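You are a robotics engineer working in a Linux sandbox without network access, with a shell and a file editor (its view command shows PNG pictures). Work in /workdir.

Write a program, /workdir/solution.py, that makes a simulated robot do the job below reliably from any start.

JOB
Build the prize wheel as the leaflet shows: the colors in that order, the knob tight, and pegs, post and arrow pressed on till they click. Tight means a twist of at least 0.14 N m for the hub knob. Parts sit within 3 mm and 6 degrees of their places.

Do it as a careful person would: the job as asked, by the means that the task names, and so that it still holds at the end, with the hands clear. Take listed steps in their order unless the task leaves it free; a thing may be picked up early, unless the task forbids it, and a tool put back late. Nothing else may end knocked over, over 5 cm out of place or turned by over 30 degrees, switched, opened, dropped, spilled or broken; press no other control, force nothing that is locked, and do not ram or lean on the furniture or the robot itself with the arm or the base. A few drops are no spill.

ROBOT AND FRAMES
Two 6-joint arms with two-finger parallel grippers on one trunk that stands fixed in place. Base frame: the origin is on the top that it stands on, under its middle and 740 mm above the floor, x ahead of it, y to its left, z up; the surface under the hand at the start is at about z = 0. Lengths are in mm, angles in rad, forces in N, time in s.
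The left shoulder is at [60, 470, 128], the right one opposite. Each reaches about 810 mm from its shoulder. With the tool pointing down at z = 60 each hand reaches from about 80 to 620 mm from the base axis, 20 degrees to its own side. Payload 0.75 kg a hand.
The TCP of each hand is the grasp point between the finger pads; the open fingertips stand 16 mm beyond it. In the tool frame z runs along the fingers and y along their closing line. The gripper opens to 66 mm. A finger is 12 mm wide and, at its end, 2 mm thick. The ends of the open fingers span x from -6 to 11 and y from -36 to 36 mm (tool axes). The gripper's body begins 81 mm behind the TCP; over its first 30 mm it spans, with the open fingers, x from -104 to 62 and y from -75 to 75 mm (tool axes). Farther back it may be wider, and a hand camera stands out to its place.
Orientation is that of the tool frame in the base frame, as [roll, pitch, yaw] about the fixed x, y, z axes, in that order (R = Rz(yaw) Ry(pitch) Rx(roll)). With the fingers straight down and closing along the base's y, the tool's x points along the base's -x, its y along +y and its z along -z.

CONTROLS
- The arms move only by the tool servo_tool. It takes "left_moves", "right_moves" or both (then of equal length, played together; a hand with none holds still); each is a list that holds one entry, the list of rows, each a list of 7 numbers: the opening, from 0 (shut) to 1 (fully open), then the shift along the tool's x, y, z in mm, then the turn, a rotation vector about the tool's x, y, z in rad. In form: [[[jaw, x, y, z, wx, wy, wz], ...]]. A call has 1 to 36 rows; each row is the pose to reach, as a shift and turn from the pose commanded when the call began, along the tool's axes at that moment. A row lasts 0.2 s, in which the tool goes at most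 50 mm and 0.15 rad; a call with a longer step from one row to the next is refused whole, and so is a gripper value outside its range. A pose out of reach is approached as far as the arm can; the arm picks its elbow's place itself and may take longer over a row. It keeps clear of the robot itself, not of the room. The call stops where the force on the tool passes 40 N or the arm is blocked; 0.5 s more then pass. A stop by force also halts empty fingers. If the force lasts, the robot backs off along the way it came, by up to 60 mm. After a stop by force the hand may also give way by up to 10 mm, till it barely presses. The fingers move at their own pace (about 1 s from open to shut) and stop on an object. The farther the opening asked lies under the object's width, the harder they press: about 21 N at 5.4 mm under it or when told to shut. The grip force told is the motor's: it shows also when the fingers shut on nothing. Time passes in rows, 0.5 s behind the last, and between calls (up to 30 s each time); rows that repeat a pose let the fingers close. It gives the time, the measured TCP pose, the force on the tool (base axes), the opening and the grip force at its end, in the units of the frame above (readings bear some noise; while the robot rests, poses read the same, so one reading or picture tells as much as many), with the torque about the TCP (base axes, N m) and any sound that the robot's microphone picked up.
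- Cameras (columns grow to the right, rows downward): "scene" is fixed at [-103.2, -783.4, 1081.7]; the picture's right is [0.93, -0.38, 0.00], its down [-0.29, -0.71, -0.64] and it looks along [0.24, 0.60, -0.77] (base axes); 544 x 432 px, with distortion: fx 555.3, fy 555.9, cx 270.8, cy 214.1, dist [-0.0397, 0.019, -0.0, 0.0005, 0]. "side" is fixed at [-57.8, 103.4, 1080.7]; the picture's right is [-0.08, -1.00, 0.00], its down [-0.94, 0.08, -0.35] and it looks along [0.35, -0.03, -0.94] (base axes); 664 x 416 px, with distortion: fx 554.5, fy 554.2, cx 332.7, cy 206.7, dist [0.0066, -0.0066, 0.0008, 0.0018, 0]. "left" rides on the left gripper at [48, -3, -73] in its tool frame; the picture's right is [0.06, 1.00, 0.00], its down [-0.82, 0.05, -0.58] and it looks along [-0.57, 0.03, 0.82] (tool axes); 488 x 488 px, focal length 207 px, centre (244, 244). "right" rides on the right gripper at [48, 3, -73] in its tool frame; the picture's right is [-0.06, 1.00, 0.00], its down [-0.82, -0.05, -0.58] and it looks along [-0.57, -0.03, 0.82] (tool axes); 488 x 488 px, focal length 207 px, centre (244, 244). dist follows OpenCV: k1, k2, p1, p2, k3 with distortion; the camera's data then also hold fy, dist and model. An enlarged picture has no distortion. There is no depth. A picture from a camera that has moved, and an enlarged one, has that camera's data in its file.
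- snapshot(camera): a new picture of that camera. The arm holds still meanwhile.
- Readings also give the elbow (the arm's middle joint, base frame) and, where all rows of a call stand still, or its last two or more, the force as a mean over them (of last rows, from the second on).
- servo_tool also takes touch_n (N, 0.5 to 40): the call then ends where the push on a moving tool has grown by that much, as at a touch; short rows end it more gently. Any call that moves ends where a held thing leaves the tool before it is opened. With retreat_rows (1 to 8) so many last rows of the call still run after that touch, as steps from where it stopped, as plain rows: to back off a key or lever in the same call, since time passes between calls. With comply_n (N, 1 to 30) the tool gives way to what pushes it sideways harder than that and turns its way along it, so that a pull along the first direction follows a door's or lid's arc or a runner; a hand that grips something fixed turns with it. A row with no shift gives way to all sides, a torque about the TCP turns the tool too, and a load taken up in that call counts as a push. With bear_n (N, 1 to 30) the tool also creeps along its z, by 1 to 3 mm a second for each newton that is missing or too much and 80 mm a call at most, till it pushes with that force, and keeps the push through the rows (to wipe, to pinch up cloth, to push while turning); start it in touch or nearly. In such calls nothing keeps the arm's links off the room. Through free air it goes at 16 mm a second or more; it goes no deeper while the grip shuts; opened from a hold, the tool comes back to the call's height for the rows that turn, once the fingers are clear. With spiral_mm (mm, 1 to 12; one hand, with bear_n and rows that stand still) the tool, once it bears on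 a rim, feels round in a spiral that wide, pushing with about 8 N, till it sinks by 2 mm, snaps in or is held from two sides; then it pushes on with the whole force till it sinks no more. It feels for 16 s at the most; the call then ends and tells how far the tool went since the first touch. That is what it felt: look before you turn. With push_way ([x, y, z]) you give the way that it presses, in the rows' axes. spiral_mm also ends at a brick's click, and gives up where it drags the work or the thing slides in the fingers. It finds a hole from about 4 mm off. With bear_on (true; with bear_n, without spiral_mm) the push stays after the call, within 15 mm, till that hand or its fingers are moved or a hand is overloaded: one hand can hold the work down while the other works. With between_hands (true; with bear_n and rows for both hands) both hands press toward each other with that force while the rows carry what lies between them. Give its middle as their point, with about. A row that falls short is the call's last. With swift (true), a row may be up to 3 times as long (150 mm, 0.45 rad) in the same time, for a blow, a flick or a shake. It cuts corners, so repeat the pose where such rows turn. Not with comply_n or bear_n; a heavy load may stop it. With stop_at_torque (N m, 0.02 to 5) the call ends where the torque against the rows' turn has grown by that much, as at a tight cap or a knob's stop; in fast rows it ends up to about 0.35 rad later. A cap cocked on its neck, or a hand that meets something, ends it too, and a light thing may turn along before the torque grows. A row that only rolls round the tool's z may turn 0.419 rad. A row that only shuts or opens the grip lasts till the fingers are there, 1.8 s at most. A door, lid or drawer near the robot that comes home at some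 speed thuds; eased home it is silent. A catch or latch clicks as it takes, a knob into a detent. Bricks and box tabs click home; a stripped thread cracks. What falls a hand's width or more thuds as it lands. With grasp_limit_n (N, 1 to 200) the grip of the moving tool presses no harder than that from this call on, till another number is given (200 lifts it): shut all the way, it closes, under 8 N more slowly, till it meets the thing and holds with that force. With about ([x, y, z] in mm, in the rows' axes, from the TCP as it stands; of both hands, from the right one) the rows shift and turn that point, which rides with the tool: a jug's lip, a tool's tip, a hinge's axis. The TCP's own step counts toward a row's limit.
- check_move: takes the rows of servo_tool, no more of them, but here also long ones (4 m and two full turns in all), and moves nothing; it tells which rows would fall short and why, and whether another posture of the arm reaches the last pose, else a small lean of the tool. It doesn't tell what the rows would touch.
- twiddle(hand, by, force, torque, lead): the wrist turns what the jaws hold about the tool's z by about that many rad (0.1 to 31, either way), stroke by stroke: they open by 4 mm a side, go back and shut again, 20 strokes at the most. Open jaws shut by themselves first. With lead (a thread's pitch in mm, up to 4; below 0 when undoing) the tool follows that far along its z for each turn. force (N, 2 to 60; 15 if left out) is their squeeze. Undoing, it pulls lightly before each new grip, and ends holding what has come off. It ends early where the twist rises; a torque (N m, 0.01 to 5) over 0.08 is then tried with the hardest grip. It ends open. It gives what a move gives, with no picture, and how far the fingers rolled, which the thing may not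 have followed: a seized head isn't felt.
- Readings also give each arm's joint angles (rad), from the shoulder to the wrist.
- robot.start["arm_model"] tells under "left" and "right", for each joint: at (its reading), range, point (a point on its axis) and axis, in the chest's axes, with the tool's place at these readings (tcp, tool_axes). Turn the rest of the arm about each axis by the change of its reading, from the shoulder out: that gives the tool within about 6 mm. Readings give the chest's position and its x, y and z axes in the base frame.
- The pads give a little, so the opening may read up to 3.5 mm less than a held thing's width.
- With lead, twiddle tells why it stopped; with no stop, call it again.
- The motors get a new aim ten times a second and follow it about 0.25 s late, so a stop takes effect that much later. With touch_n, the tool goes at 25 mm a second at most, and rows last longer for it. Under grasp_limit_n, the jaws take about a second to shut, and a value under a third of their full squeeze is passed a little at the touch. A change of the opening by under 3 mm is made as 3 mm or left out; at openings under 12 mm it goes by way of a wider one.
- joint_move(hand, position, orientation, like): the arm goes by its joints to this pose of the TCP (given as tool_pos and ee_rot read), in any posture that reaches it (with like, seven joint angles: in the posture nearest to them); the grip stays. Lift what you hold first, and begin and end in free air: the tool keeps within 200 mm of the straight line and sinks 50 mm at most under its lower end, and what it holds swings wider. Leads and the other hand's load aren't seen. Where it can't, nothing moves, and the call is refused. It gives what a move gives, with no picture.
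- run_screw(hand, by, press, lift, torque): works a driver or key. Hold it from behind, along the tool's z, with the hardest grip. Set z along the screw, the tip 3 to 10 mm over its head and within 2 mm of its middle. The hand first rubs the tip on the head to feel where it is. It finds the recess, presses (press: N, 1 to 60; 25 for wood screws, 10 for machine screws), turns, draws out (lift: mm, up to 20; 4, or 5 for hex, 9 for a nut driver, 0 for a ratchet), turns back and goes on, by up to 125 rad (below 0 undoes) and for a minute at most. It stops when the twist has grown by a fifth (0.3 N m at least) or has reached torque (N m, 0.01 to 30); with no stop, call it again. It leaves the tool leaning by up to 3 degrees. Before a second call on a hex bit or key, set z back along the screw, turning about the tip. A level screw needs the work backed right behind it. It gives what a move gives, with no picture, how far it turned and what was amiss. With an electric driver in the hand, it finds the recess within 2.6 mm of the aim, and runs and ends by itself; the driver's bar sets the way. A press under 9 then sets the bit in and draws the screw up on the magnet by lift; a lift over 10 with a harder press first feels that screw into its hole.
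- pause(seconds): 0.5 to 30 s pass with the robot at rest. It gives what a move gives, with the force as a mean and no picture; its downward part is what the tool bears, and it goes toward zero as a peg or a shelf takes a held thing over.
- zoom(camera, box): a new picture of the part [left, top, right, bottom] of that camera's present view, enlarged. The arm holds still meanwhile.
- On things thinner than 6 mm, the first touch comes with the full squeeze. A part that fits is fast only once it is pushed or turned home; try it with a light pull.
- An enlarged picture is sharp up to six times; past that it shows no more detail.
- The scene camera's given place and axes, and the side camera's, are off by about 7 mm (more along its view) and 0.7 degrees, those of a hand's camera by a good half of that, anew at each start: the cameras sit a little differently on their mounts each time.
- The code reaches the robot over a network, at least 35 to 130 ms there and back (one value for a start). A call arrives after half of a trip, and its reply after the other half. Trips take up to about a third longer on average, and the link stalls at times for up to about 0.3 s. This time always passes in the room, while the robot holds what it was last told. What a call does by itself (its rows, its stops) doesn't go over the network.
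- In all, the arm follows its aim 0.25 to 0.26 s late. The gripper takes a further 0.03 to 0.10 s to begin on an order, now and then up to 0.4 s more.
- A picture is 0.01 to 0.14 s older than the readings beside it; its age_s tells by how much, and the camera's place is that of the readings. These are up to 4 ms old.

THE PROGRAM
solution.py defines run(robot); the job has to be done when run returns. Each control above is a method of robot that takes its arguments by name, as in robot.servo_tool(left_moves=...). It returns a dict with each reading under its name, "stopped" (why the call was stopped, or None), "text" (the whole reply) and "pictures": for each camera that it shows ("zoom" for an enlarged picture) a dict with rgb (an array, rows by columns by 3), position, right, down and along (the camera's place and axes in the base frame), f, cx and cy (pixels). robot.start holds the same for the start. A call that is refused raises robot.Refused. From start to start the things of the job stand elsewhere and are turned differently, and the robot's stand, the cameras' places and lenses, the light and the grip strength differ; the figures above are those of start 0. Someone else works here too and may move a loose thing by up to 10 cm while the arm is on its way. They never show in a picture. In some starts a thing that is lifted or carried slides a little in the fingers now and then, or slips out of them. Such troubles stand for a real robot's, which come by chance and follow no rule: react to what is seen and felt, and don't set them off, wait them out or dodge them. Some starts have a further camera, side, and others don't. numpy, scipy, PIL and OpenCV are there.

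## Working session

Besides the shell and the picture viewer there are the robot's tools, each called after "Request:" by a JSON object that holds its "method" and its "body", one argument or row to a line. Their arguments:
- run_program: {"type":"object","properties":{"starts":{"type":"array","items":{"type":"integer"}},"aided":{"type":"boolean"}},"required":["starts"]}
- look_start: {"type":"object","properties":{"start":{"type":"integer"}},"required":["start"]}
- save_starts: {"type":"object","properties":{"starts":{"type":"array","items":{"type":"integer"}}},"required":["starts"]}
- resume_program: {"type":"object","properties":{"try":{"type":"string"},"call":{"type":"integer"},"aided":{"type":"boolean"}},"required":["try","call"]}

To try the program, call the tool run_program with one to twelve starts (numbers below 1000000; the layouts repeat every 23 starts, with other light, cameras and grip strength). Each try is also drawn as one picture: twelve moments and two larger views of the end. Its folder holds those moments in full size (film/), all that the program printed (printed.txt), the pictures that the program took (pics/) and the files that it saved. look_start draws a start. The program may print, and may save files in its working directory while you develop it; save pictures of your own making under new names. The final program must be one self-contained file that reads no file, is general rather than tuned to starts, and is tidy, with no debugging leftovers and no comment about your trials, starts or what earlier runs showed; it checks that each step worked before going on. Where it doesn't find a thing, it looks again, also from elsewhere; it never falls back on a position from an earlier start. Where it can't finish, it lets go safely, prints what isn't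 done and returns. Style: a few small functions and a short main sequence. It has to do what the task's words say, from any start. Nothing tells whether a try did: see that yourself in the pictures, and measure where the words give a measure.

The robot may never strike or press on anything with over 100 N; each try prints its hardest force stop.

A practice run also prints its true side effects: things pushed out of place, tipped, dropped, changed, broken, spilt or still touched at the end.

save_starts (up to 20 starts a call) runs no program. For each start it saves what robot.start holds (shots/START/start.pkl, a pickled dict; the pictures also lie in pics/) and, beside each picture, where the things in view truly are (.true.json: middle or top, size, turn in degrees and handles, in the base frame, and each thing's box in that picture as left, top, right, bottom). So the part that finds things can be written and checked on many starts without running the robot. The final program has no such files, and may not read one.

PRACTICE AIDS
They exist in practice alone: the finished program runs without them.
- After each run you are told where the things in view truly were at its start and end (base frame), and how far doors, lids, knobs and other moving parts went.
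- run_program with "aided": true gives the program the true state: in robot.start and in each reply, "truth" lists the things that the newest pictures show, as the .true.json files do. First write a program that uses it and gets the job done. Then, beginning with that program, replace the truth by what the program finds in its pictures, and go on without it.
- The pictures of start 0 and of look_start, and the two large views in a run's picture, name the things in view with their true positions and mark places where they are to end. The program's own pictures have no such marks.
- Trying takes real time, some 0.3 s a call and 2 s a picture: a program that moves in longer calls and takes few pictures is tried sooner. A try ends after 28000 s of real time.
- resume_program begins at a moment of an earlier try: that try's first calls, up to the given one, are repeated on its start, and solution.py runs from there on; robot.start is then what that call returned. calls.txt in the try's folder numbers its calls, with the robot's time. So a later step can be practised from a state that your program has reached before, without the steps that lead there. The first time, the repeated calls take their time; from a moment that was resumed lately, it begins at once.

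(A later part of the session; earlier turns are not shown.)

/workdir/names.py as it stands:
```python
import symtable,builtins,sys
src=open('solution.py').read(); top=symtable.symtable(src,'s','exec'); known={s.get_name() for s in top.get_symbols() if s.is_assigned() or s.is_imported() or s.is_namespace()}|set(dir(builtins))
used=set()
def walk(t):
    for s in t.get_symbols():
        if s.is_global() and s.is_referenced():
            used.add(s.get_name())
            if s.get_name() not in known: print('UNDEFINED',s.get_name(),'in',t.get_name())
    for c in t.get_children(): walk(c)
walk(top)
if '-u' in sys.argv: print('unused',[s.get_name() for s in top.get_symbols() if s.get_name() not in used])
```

View /workdir/runs/037_start0/film.png

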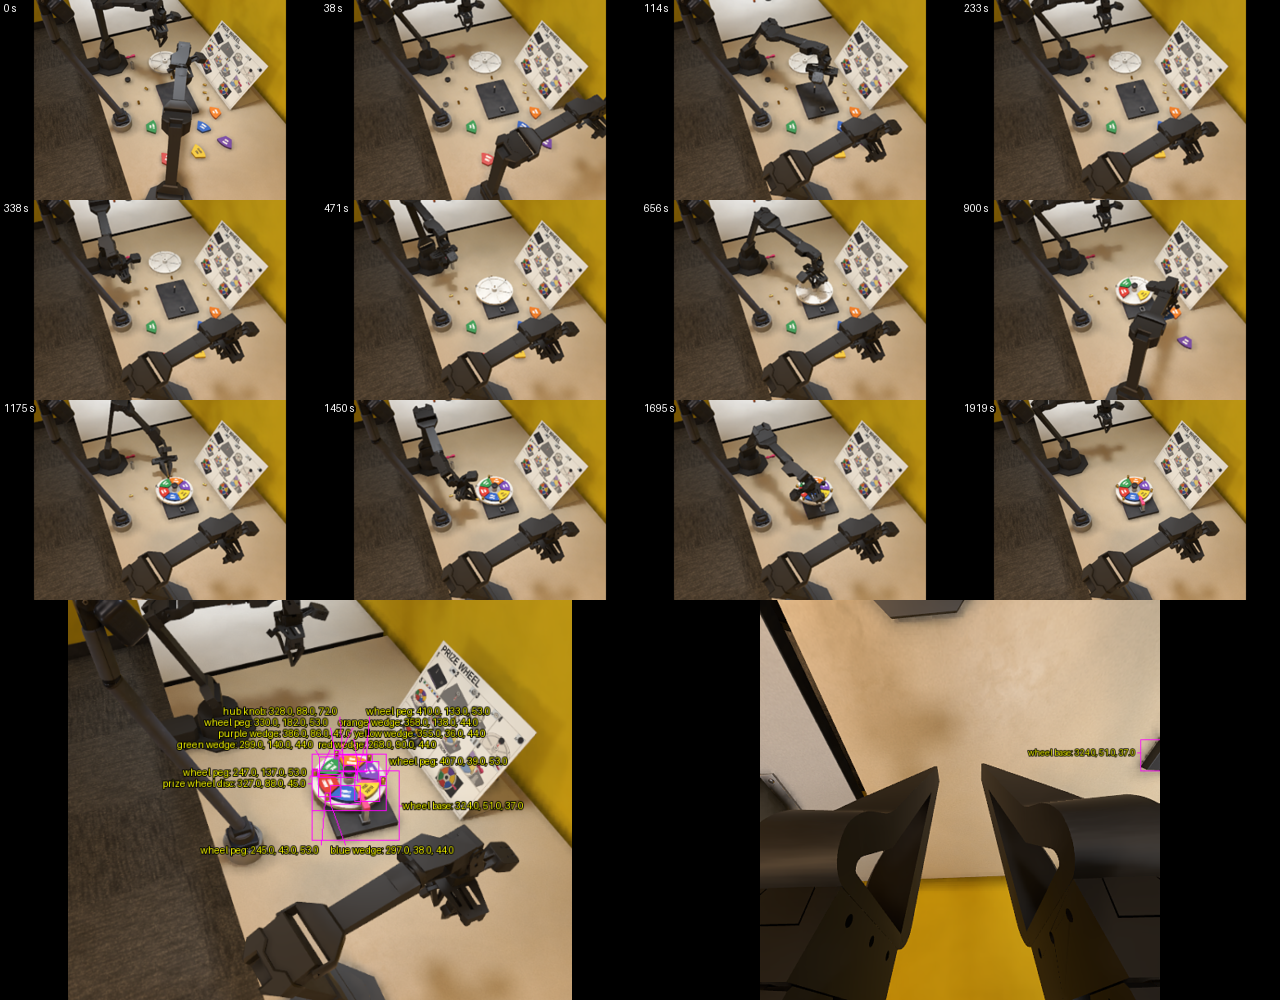

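```bash
cd /workdir && ls && wc -l src/* && cat build.sh && cat resume.sh d.sh
```

```text
bak
build.sh
d.sh
dev
lab
mont.py
names.py
pics
resume.sh
runs
shots
solution.py
src
start0
sub.py
tmp
  109 src/a_geo.py
  128 src/b_shapes.py
  170 src/c_fit.py
   76 src/d_model.py
  203 src/e_arm.py
  221 src/f_find.py
  132 src/g_room.py
  118 src/h_plan.py
  191 src/i_bench.py
  278 src/j_hands.py
  147 src/k_steps.py
  154 src/l_main.py
 1927 total
#!/bin/sh
# usage: build.sh [dev files...]   (no dev files: the final program, debug lines stripped)
if [ $# = 0 ]; then cat src/*.py | grep -v '#D$' > solution.py; else cat src/*.py "$@" > solution.py; fi; python3 names.py
#!/bin/sh
# usage: resume.sh run_dir call dev_file : builds solution.py that restores the checkpoint (dev_file defines go(bench))
python3 - "$@" <<'PY'
import sys,base64,glob
d=sorted(glob.glob('/workdir/runs/%s*'%sys.argv[1]))[0]
open('/workdir/tmp/res.py','w').write('BLOB=%r\ndef run(robot):\n    go(restore(robot,BLOB))\n'%base64.b64encode(open('%s/ck_%s.pkl'%(d,sys.argv[2]),'rb').read()))
print(d.split('/')[-1])
PY
./build.sh dev/tap.py $3 tmp/res.py
#!/bin/sh
# d.sh RUN from to [grep pattern] : dbg lines
awk -v a=$2 -v b=$3 '$1+0>=a && $1+0<=b' runs/$1*/dbg.txt | grep -v -e refine -e sigma -e '^ \[' | grep -E "${4:-.}" | sed 's/  */ /g; s/\[ /[/g; s/\. / /g; s/ \]/]/g; s/\.\]/]/g' | cut -c1-${W:-150}
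```

```bash
cd /workdir && cat src/a_geo.py src/b_shapes.py
```

```text
"""Builds the prize wheel: bearing, disc, knob, wedges, pegs, post and arrow, in the leaflet's order."""
import itertools

import cv2
import numpy as np
from scipy import ndimage, optimize
from scipy.spatial.transform import Rotation

# ---------------------------------------------------------------- poses (4 x 4 matrices, mm and rad)

X, Y, Z = np.eye(3)


class Trouble(Exception):
    """A step did not work out."""


class Hemmed(Trouble):
    """A thing lies where no hand can take it."""


def pose(place=(0, 0, 0), turn=(0, 0, 0)):
    out = np.eye(4)
    out[:3, :3] = cv2.Rodrigues(np.array(turn, float))[0]
    out[:3, 3] = place
    return out


def inv(t):
    return np.linalg.inv(t)


def turn_of(t):
    return Rotation.from_matrix(t[:3, :3]).as_rotvec()


def yaw_of(t):
    return np.arctan2(t[1, 0], t[0, 0])


def flat(x, y, yaw=0.0, z=0.0):
    return pose((x, y, z), Z * yaw)


def apply(t, points):
    return np.asarray(points, float) @ t[:3, :3].T + t[:3, 3]


def nudge(t, step):
    """The pose shifted by step[:3] and turned by step[3:] about its own origin, in base axes."""
    out = pose(turn=step[3:]) @ t
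    out[:3, 3] = t[:3, 3] + step[:3]
    return out


def gap(a, b):
    """The step that nudges pose a to pose b."""
    return np.r_[b[:3, 3] - a[:3, 3], turn_of(b @ inv(a))]


def raised(t, height):
    return pose(Z * height) @ t


def wrap(angle, period=2 * np.pi):
    return (angle + period / 2) % period - period / 2


def norm(v):
    return np.linalg.norm(v, axis=-1)


def cheapest(option):
    return option[0]


# ---------------------------------------------------------------- the arm's kinematics

SIDE = {"left": 1, "right": -1}
UPPER, FORE, HAND = np.array([60.0, 0, 300]), 300.0, 199.7
LIMITS = np.array([[-3.05, -1.81, 0.03, -3.05, -1.83, -3.05], [3.05, 1.22, 3.10, 3.05, 2.19, 3.05]])
FLANGE = pose(turn=Y * np.pi / 2)
DOWN = pose(turn=Y * np.pi)
CAMERA = {"left": pose((47.7, -2.9, -72.6), (-0.4903, -0.4619, 1.4598)),
          "right": pose((47.7, 2.9, -72.6), (-0.4697, -0.4979, 1.5746))}


def shoulder(name):
    return np.array([60.0, 470 * SIDE[name], 128])


def forward(name, q):
    t = pose(shoulder(name), Z * q[0]) @ pose(turn=Y * q[1]) @ pose(UPPER, Y * (q[2] - np.pi / 2))
    return t @ pose(X * FORE, X * q[3]) @ pose(turn=Y * q[4]) @ pose(X * HAND, X * q[5]) @ FLANGE


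def backward(name, t):
    """The joint angles, elbow up, that give this tool pose; None out of reach."""
    wrist = t[:3, 3] - t[:3, 2] * HAND - shoulder(name)
    span, upper = norm(wrist), norm(UPPER)
    if not 20 < span < upper + FORE + 2:
        return None
    heading, rise, span = np.arctan2(wrist[1], wrist[0]), np.arcsin(wrist[2] / span), min(span, upper + FORE - 0.01)
    first = rise + np.arccos((upper ** 2 + span ** 2 - FORE ** 2) / (2 * upper * span))
    second = rise - np.arccos((FORE ** 2 + span ** 2 - upper ** 2) / (2 * FORE * span))
    lean = np.arctan2(UPPER[2], UPPER[0]) - first
    m = (pose(turn=Z * heading) @ pose(turn=-Y * second)).T @ t @ FLANGE.T
    return np.array([heading, lean, np.pi / 2 - lean - second, np.arctan2(m[1, 0], -m[2, 0]),
                     np.arccos(np.clip(m[0, 0], -1, 1)), np.arctan2(m[0, 1], m[0, 2])])


# ---------------------------------------------------------------- the shapes of the parts

class Prism:
    """An outline drawn up from one height to another. A hole shows only its mouth, a rounded top only its far edge."""

    def __init__(self, outline, low, high, hole=False, top=True, foot=True, rounded=False):
        self.corners, self.low, self.high = np.array(outline, float), low, high
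        self.hole, self.hides, self.top, self.foot, self.rounded = hole, not hole, top, foot, rounded
        sides = np.roll(self.corners, -1, 0) - self.corners
        self.lengths = norm(sides)
        self.ways = sides / self.lengths[:, None]
        self.normals = self.ways[:, ::-1] * [1, -1]
        self.sharp = (self.ways * np.roll(self.ways, 1, 0)).sum(1) < 0.8

    @property
    def points(self):
        return np.concatenate([np.insert(self.corners, 2, z, 1) for z in (self.low, self.high)])

    def edges(self, eye, step):
        facing = ((eye[:2] - self.corners) * self.normals).sum(1) > 0
        ends = np.r_[0, np.cumsum(self.lengths)]
        count = max(12, int(ends[-1] / step))
        run = (np.arange(count) + 0.5) * ends[-1] / count
        side = np.searchsorted(ends, run) - 1
        rim = self.corners[side] + self.ways[side] * (run - ends[side])[:, None]
        wall = facing[side] & (not self.hole)
        top = (~wall if self.rounded else wall | (eye[2] > self.high)) & self.top
        bottom = (wall & self.foot) | (eye[2] < self.low)
        points = [np.insert(rim[top], 2, self.high, 1), np.insert(rim[bottom], 2, self.low, 1)]
        ways = [np.insert(self.ways[side][shown], 2, 0, 1) for shown in (top, bottom)]
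        count = 0 if self.hole else int((self.high - self.low) / step)
        heights = self.low + (np.arange(count) + 0.5) * (self.high - self.low) / max(count, 1)
        for corner in self.corners[(facing != np.roll(facing, 1)) | (facing & self.sharp)]:
            points.append(np.c_[np.tile(corner, (count, 1)), heights])
            ways.append(np.tile(Z, (count, 1)))
        return np.concatenate(points), np.concatenate(ways)

    def depths(self, points):
        """How far the points lie outside each face."""
        return np.c_[points[:, :2] @ self.normals.T - (self.normals * self.corners).sum(1),
                     points[:, 2] - self.high, self.low - points[:, 2]]

    def blocks(self, eye, points):
        near = self.depths(points) + 0.25
        change = self.depths(eye[None]) + 0.25 - near
        crossing = -near / np.where(abs(change) < 1e-9, 1e-9, change)
        return np.where(change < 0, crossing, 0).max(1).clip(0) < np.where(change >= 0, crossing, 1).min(1).clip(None, 1)


def ring(radius, count, phase=0.0):
    angles = phase + np.arange(count) * 2 * np.pi / count
    return np.c_[np.cos(angles), np.sin(angles)] * radius


def circle(radius, centre=(0, 0)):
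    return ring(radius, 96 if radius > 50 else 40) + centre


def box(length, width, centre=(0, 0)):
    return np.array([[1, -1], [1, 1], [-1, 1], [-1, -1]]) * [length / 2, width / 2] + centre


def mouth(radius, height, centre=(0, 0)):
    return Prism(circle(radius, centre), height, height, hole=True)


def turned(outline, angle):
    return np.asarray(outline) @ pose(turn=Z * angle)[:2, :2].T


class Dome:
    """The rounded end of a body of revolution, given as (radius, height) pairs."""
    hides = False

    def __init__(self, profile):
        self.points = np.concatenate([np.insert(circle(radius), 2, z, 1) for radius, z in profile])
        self.foot = profile[0][1]

    def edges(self, eye, step):
        rays = self.points - eye
        axes = np.linalg.svd(rays.mean(0)[None])[2]
        seen = rays @ axes[1:].T / (rays @ axes[:1].T)
        hull = self.points[cv2.convexHull(seen.astype(np.float32), returnPoints=False)[:, 0]]
        ways = np.roll(hull, -1, 0) - hull
        middles = hull + ways / 2
        keep = middles[:, 2] > self.foot + 0.01
        return middles[keep], ways[keep] / norm(ways[keep])[:, None]


def wedge_outline():
    arc = np.linspace(-0.496, 0.496, 13)
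    return np.r_[[[33.4, -16.6]], np.c_[np.cos(arc), np.sin(arc)] * 84.5, [[33.4, 16.6]]] - (WEDGE_RADIUS, 0)


SIXTH = np.pi / 3
PLATE_TOP, AXLE, SOCKET = 18.0, (-37.7, 0), (94.8, 0)
POCKET_FLOOR, RIM_TOP, STUDS, WEDGE_RADIUS = 7.2, 12.0, ring(94, 6), 59.0
SHAPES = {
    "base": [Prism(box(245, 170), 3.5, PLATE_TOP, foot=False),
             Prism(circle(5, AXLE), PLATE_TOP, 61), Prism(circle(4, AXLE), 61, 72.3, foot=False),
             Prism(box(28.6, 22.4, SOCKET), PLATE_TOP, 32.7), Prism(box(21.2, 15.4, SOCKET), PLATE_TOP, 32.7, hole=True)],
    "bearing": [Prism(circle(16), 0, 12), mouth(6.8, 12)],
    "disc": [Prism(circle(102), 0.4, 10.5, top=False), mouth(102, RIM_TOP), mouth(86, 10.5),
             Prism(circle(15), POCKET_FLOOR, 30.2, foot=False), mouth(5.3, 30.2),
             *(Prism(turned(box(56, 3.4, (58, 0)), k * SIXTH), POCKET_FLOOR, 11.6, foot=False) for k in range(6)),
             *(Prism(circle(2.5, stud), RIM_TOP, 21.4, foot=False) for stud in STUDS), *(mouth(1.9, 22.3, stud) for stud in STUDS)],
    "knob": [Prism(ring(16.3 + 0.45 * np.cos(np.arange(96) * np.pi / 4)[:, None], 96), 8.3, 19.6, rounded=True),
             Prism(circle(10.3), 0, 8.3, foot=False)],
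    "wedge": [Prism(wedge_outline(), 0, 14)],
    "peg": [Prism(circle(6.5), 0, 19, top=False), Dome([(6.5, 19), (6.3, 19.9), (5.6, 20.7), (3.6, 22)]), mouth(3.2, 0)],
    "post": [Prism(box(19.3, 13.8), 0, 54.5), Prism(box(7.5, 4.8), 54.5, 62.5, foot=False)],
    "arrow": [Prism(box(21.7, 15.7), 0, 12.4), Prism(box(18.4, 9, (20, 0)), 0, 8),
              Prism([[29.2, -12], [56, 0], [29.2, 12]], 0, 8.2)],
    "leaflet": [Prism(box(301, 424, (150.5, 0)), -3, 0, foot=False), mouth(35, 0, (48, -90))]}
# of the parts that are nearly round: their round outline, and the angle after which the rest repeats
ROUND_PARTS = {"disc": (SHAPES["disc"][:5], SIXTH), "knob": ([Prism(circle(16.3), 8.3, 19.6, rounded=True)], SIXTH / 2)}
WHEEL = [Prism(circle(102, AXLE), 0, 60), Prism(circle(17, AXLE), 0, 82)]
LYING = pose((-11, 0, 6.5), Y * np.pi / 2)
LEANING = pose((0, 0, 4.5), -Y * np.pi / 3)
FINGER = [(16, -1.4, 8.3, 0, 2), (-38, -27, 22, 4.5, 23), (-51, -33, 31, 5.5, 27), (-62, -25, 24, 6, 27), (-81, -25, 24, 6, 30)]


def finger_pieces(width):
    """Convex pieces of both fingers in the tool frame. FINGER lists sections: z, x from and to, y from and to."""
    return [np.array([(x, side * (width / 2 + y), z) for z, *spans in sections for x in spans[:2] for y in spans[2:]])
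            for side in (1, -1) for sections in zip(FINGER, FINGER[1:])]
```

```bash
cd /workdir && cat src/c_fit.py src/d_model.py
```

```text
# ---------------------------------------------------------------- pictures, and fitting shapes to their edges

class View:
    """A hand camera's picture, with the camera's pose and the mask of the hand's own fingers."""

    def __init__(self, picture, arm, width):
        self.rgb = picture["rgb"]
        self.smooth = cv2.GaussianBlur(np.sqrt(self.rgb.astype(np.float32) + 8) * 20, (0, 0), 0.7)
        self.focal, self.centre = picture["f"], np.array([picture["cx"], picture["cy"]])
        axes = np.array([picture["right"], picture["down"], picture["along"]]).T
        self.camera = pose(picture["position"], Rotation.from_matrix(axes).as_rotvec())
        self.arm, self.width, self.q = arm, width, backward(arm, self.camera @ inv(CAMERA[arm]))
        self.free, self.base = np.ones(self.rgb.shape[:2], np.uint8), None

    @property
    def eye(self):
        return self.camera[:3, 3]

    def pixel(self, points):
        local = apply(inv(self.camera), points)
        return local[..., :2] / np.maximum(local[..., 2:], 1e-3) * self.focal + self.centre

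    def on_level(self, pixels, height):
        """The points at this height that the pixels show."""
        rays = np.insert((np.asarray(pixels, float) - self.centre) / self.focal, 2, 1, -1) @ self.camera[:3, :3].T
        return self.eye + rays * ((height - self.eye[2]) / np.minimum(rays[..., 2:], -1e-3))

    def sees(self, points):
        return self.sample(self.free, self.pixel(points)[None], cv2.BORDER_CONSTANT)[0] > 0

    def sample(self, image, pixels, border=cv2.BORDER_REPLICATE):
        grid = np.clip(pixels - 0.5, -1e4, 1e4).astype(np.float32)
        return cv2.remap(image, grid[..., 0], grid[..., 1], cv2.INTER_LINEAR, borderMode=border)

    def cover(self, mask, points, margin):
        """Takes a convex thing out of a mask, with a margin in pixels."""
        points = points[apply(inv(self.camera), points)[:, 2] > 2]
        if len(points) > 2:
            hull = cv2.convexHull(np.clip(self.pixel(points), -2e4, 2e4).astype(np.int32))
            cv2.fillConvexPoly(mask, hull, 0)
            cv2.polylines(mask, [hull], True, 0, 2 * margin)

    def place(self, model, margin=2):
        """Sets the camera's pose by an arm's model and masks the fingers."""
        tool = model.tool(self.q)
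        self.camera = tool @ model.mount
        self.free[:] = 1
        for piece in finger_pieces(self.width):
            self.cover(self.free, apply(tool, piece), int(margin * self.focal / 207 + 0.5))

    def colours(self, points):
        """The colours at those of the points that are in view."""
        return self.sample(self.rgb, self.pixel(points)[None])[0][self.sees(points)]

    def edges_near(self, pixels, normals, reach):
        """The offsets along the normals, and the strengths, of the three strongest edges within reach."""
        steps = np.arange(-reach - 1.5, reach + 1.6, 0.5)
        line = pixels[:, None] + normals[:, None] * steps[:, None]
        along = normals[:, None, ::-1] * [1, -1]
        profile = sum(self.sample(self.smooth, line + along * k) for k in (-2.4, -1.2, 0, 1.2, 2.4)) / 5
        slope = norm(profile[:, 2:] - profile[:, :-2])
        peaks = np.where((slope[:, 1:-1] >= slope[:, :-2]) & (slope[:, 1:-1] > slope[:, 2:]), slope[:, 1:-1], 0)
        best, rows = np.argsort(-peaks, 1)[:, :3], np.arange(len(pixels))[:, None]
        before, top, after = (slope[rows, best + k] for k in range(3))
        return steps[best + 2] + 0.25 * (before - after) / np.minimum(before - 2 * top + after, -1e-6), peaks[rows, best]


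def visible_edges(view, shape, where, others=()):
    """Points on the edges of a shape that the view shows, and their directions, in the shape's frame."""
    eye = apply(inv(where), view.eye)
    step = max(0.7, 5 * norm(eye) / view.focal)
    points, ways = (np.concatenate(a) for a in zip(*(prism.edges(eye, step) for prism in shape)))
    seen = view.sees(apply(where, points))
    for solid, place in [(shape, where), *others]:
        back = inv(place)
        for prism in solid:
            if prism.hides and seen.any():
                seen[seen] = ~prism.blocks(apply(back, view.eye), apply(back @ where, points[seen]))
    return points[seen], ways[seen]


class Fit:
    """A fitted pose, the information on it, and the number and share of edge points that support it."""

    def __init__(self, where, info, count, total):
        self.pose, self.info, self.count, self.total, self.share = where, info, count, total, count / max(total, 1)

    def merit(self):
        return self.count - 2 * (self.total - self.count)

    def tempered(self, expected, prior):
        """The pose weighed against an expected one, as errors don't average out along an edge; None if the two clash."""
        info, step = self.info * 2 / max(self.count, 1), gap(expected, self.pose)
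        kept = np.linalg.solve(info + prior, info @ step)
        return nudge(expected, kept) if kept @ prior @ step < 20 else None


def belief(guess, slack, pivot):
    """The information on a guessed pose that may be off by slack: standard deviations of a nudge, or of a step in a pivot's frame."""
    lever = np.eye(6)
    if pivot is not None:
        lever[:3, 3:] = np.cross(np.eye(3), pivot[:3, 3] - guess[:3, 3]).T
        lever = np.kron(np.eye(2), pivot[:3, :3].T) @ lever
    return lever.T @ np.diag(1 / np.square(slack)) @ lever


def fit(views, shape, guess, slack, reach, others=(), pivot=None):
    """Moves a shape from its guessed pose till its edges lie on the views' edges, which are sought within reach (mm)."""
    where, prior = guess, belief(guess, slack, pivot)
    info, count, total = np.zeros((6, 6)), 0, 0
    for shrink in (1, 0.6, 0.35, 0.2, 0.1, 0):
        found = []
        for view in views:
            points, ways = visible_edges(view, shape, where, others)
            if len(points):
                scale = view.focal / np.median(norm(apply(where, points) - view.eye))
                width = max(2.0, max(shrink * reach, 0.7) * scale)
                pixels = view.pixel(apply(where, points))
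                normals = (view.pixel(apply(where, points + ways * 0.1)) - pixels)[:, ::-1] * [1, -1]
                normals /= norm(normals)[:, None] + 1e-9
                found.append((view, points, pixels, normals, width, *view.edges_near(pixels, normals, width)))
        for _ in range(4):
            info, pull, count, total = np.zeros((6, 6)), np.zeros(6), 0, 0
            for view, points, pixels, normals, width, offsets, strengths in found:
                world = apply(where, points)
                local = apply(inv(view.camera), world)
                misses = offsets - ((view.pixel(world) - pixels) * normals).sum(1)[:, None]
                weights = np.clip(strengths / 6 - 0.3, 0, 1) * np.sqrt(strengths / (strengths[:, :1] + 1e-6))
                weights = weights / (1 + (misses / max(0.7, width / 3)) ** 2) ** 2
                pick = np.arange(len(points)), weights.argmax(1)
                slope = np.c_[normals, -(normals * local[:, :2]).sum(1) / local[:, 2]] * view.focal / local[:, 2:]
                slope = slope @ view.camera[:3, :3].T
                jacobian = np.c_[slope, np.cross(world - where[:3, 3], slope)]
                weight = weights[pick] / max(0.7, width / 3) ** 2
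                info += jacobian.T @ (jacobian * weight[:, None])
                pull += jacobian.T @ (weight * misses[pick])
                count += ((abs(misses) < 0.6 * width) & (strengths > 3)).any(1).sum()
                total += len(points)
            where = nudge(where, np.linalg.solve(info + prior, pull + prior @ gap(where, guess)))
    return Fit(where, info, count, total)


def best_spin(views, solids, others, period):
    """The turn of the first solid about its z, with the other solids riding on it, that lays their edges best on the views'."""
    angles, hub = np.arange(-period / 2, period / 2, 0.004), solids[0][1]
    turns, scores = np.array([hub @ flat(0, 0, angle) @ inv(hub) for angle in angles]), np.zeros(len(angles))
    for view, solid in itertools.product(views, solids):
        points, ways = visible_edges(view, *solid, [other for other in solids + others if other is not solid])
        if len(points):
            pixels, ahead = (view.pixel(np.array([apply(where, p) for where in turns @ solid[1]])) for p in (points, points + ways))
            across = (ahead - pixels)[..., ::-1] * [1, -1]
            across *= np.maximum(0.4, 1 / (norm(across)[..., None] + 1e-9))
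            slopes = norm(view.sample(view.smooth, pixels + across) - view.sample(view.smooth, pixels - across))
            scores += (slopes / (slopes + 12)).sum(1)
    return turns[ndimage.gaussian_filter1d(scores, 1).argmax()]


def fit_part(views, kind, guess, slack, reach, others=(), pivot=None, riders=()):
    """Fits a part. A nearly round one is fitted by its round edges, spun into place with the riders on it, then fitted whole."""
    def carried(where):
        return [(solid, where @ place) for solid, place in riders]

    shape = SHAPES[kind]
    if kind in ROUND_PARTS:
        outline, period = ROUND_PARTS[kind]
        guess, reach = fit(views, outline, guess, slack, reach, [*others, *carried(guess)], pivot).pose, 1.2
        guess = best_spin(views, [(shape, guess), *carried(guess)], list(others), period) @ guess
    return fit(views, shape, guess, slack, reach, [*others, *carried(guess)], pivot)


# ---------------------------------------------------------------- where an arm truly is

class Model:
    """An arm's errors: joint offsets, sag of shoulder and elbow, the place of its foot and camera, its fingers' length."""

    SPREAD = np.repeat([0.035, 0.012, 4.0, 0.008, 4.0, 0.009], [6, 2, 3, 3, 3, 3])

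    def __init__(self, name):
        self.name, self.errors, self.longer = name, np.zeros(len(self.SPREAD)), 0.0

    @property
    def mount(self):
        return pose(-Z * self.longer) @ nudge(CAMERA[self.name], self.errors[14:])

    @property
    def limits(self):
        """The lowest and highest joint readings that keep the joints off their stops."""
        return LIMITS + [0.05 - np.minimum(self.errors[:6], 0), -0.05 - np.maximum(self.errors[:6], 0)]

    def tool(self, q):
        q = q + self.errors[:6] + np.r_[0, self.errors[6:8] * (q[1:3] - (0.4, 1.0)), 0, 0, 0]
        return self.foot() @ forward(self.name, q) @ pose(Z * self.longer)

    def foot(self):
        return pose(shoulder(self.name) + self.errors[8:11], self.errors[11:14]) @ pose(-shoulder(self.name))

    def joints(self, tool):
        """The joint readings at which the tool truly has this pose; None out of reach."""
        q = backward(self.name, inv(self.foot()) @ tool @ pose(-Z * self.longer))
        if q is not None:
            q = q - self.errors[:6]
            q[1:3] = (q[1:3] + self.errors[6:8] * (0.4, 1.0)) / (1 + self.errors[6:8])
        return q


class Sighting:
    """Where a thing that lies still was seen, in the frame of the camera that saw it."""

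    def __init__(self, view, key, found):
        self.arm, self.q, self.key, self.seen = view.arm, view.q, key, inv(view.camera) @ found.pose
        axes = np.kron(np.eye(2), found.pose[:3, :3])
        spread = axes.T @ inv(found.info + np.diag([1e-3] * 3 + [10.0] * 3)) @ axes
        self.weight = np.linalg.cholesky(inv(spread + np.diag([0.25] * 3 + [0.0012] * 3) ** 2)).T

    def miss(self, model, where):
        off = inv(model.tool(self.q) @ model.mount @ self.seen) @ where
        return self.weight @ np.r_[off[:3, 3], cv2.Rodrigues(off[:3, :3])[0][:, 0]]


def adjust(models, sightings, places):
    """Fits the arms' errors and the flat places of the things to the sightings; returns the new places."""
    size, first = len(Model.SPREAD), len(models) * len(Model.SPREAD)
    x = np.concatenate([model.errors / Model.SPREAD for model in models.values()] +
                       [[*place[:2, 3], yaw_of(place)] for place in places])
    prior = np.diag(np.where(np.arange(len(x)) < first, 1.0, 1e-9))

    def miss(sighting, values):
        models[sighting.arm].errors = values[:size] * Model.SPREAD
        return sighting.miss(models[sighting.arm], flat(*values[size:]))

    for scale in (30, 20, 12, 8, 5, 4, 3, 3):
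        info, pull = prior.copy(), -prior @ x * (np.arange(len(x)) < first)
        for sighting in sightings:
            own = np.r_[size * list(models).index(sighting.arm) + np.arange(size), first + 3 * sighting.key + np.arange(3)]
            now = miss(sighting, x[own])
            slopes = np.array([miss(sighting, x[own] + step) - now for step in np.eye(size + 3) * 1e-4]) * 1e4
            weight = 1 / (1 + (norm(now) / scale) ** 2)
            info[np.ix_(own, own)] += weight * slopes @ slopes.T
            pull[own] -= weight * slopes @ now
        x += np.linalg.solve(info, pull)
    for model, errors in zip(models.values(), x[:first].reshape(-1, size)):
        model.errors = errors * Model.SPREAD
    dbg('sigma', np.sqrt(np.diag(inv(info)))[:first].reshape(2, -1)[:, 14:17] * 4)  #D
    return [flat(*place) for place in x[first:].reshape(-1, 3)]
```

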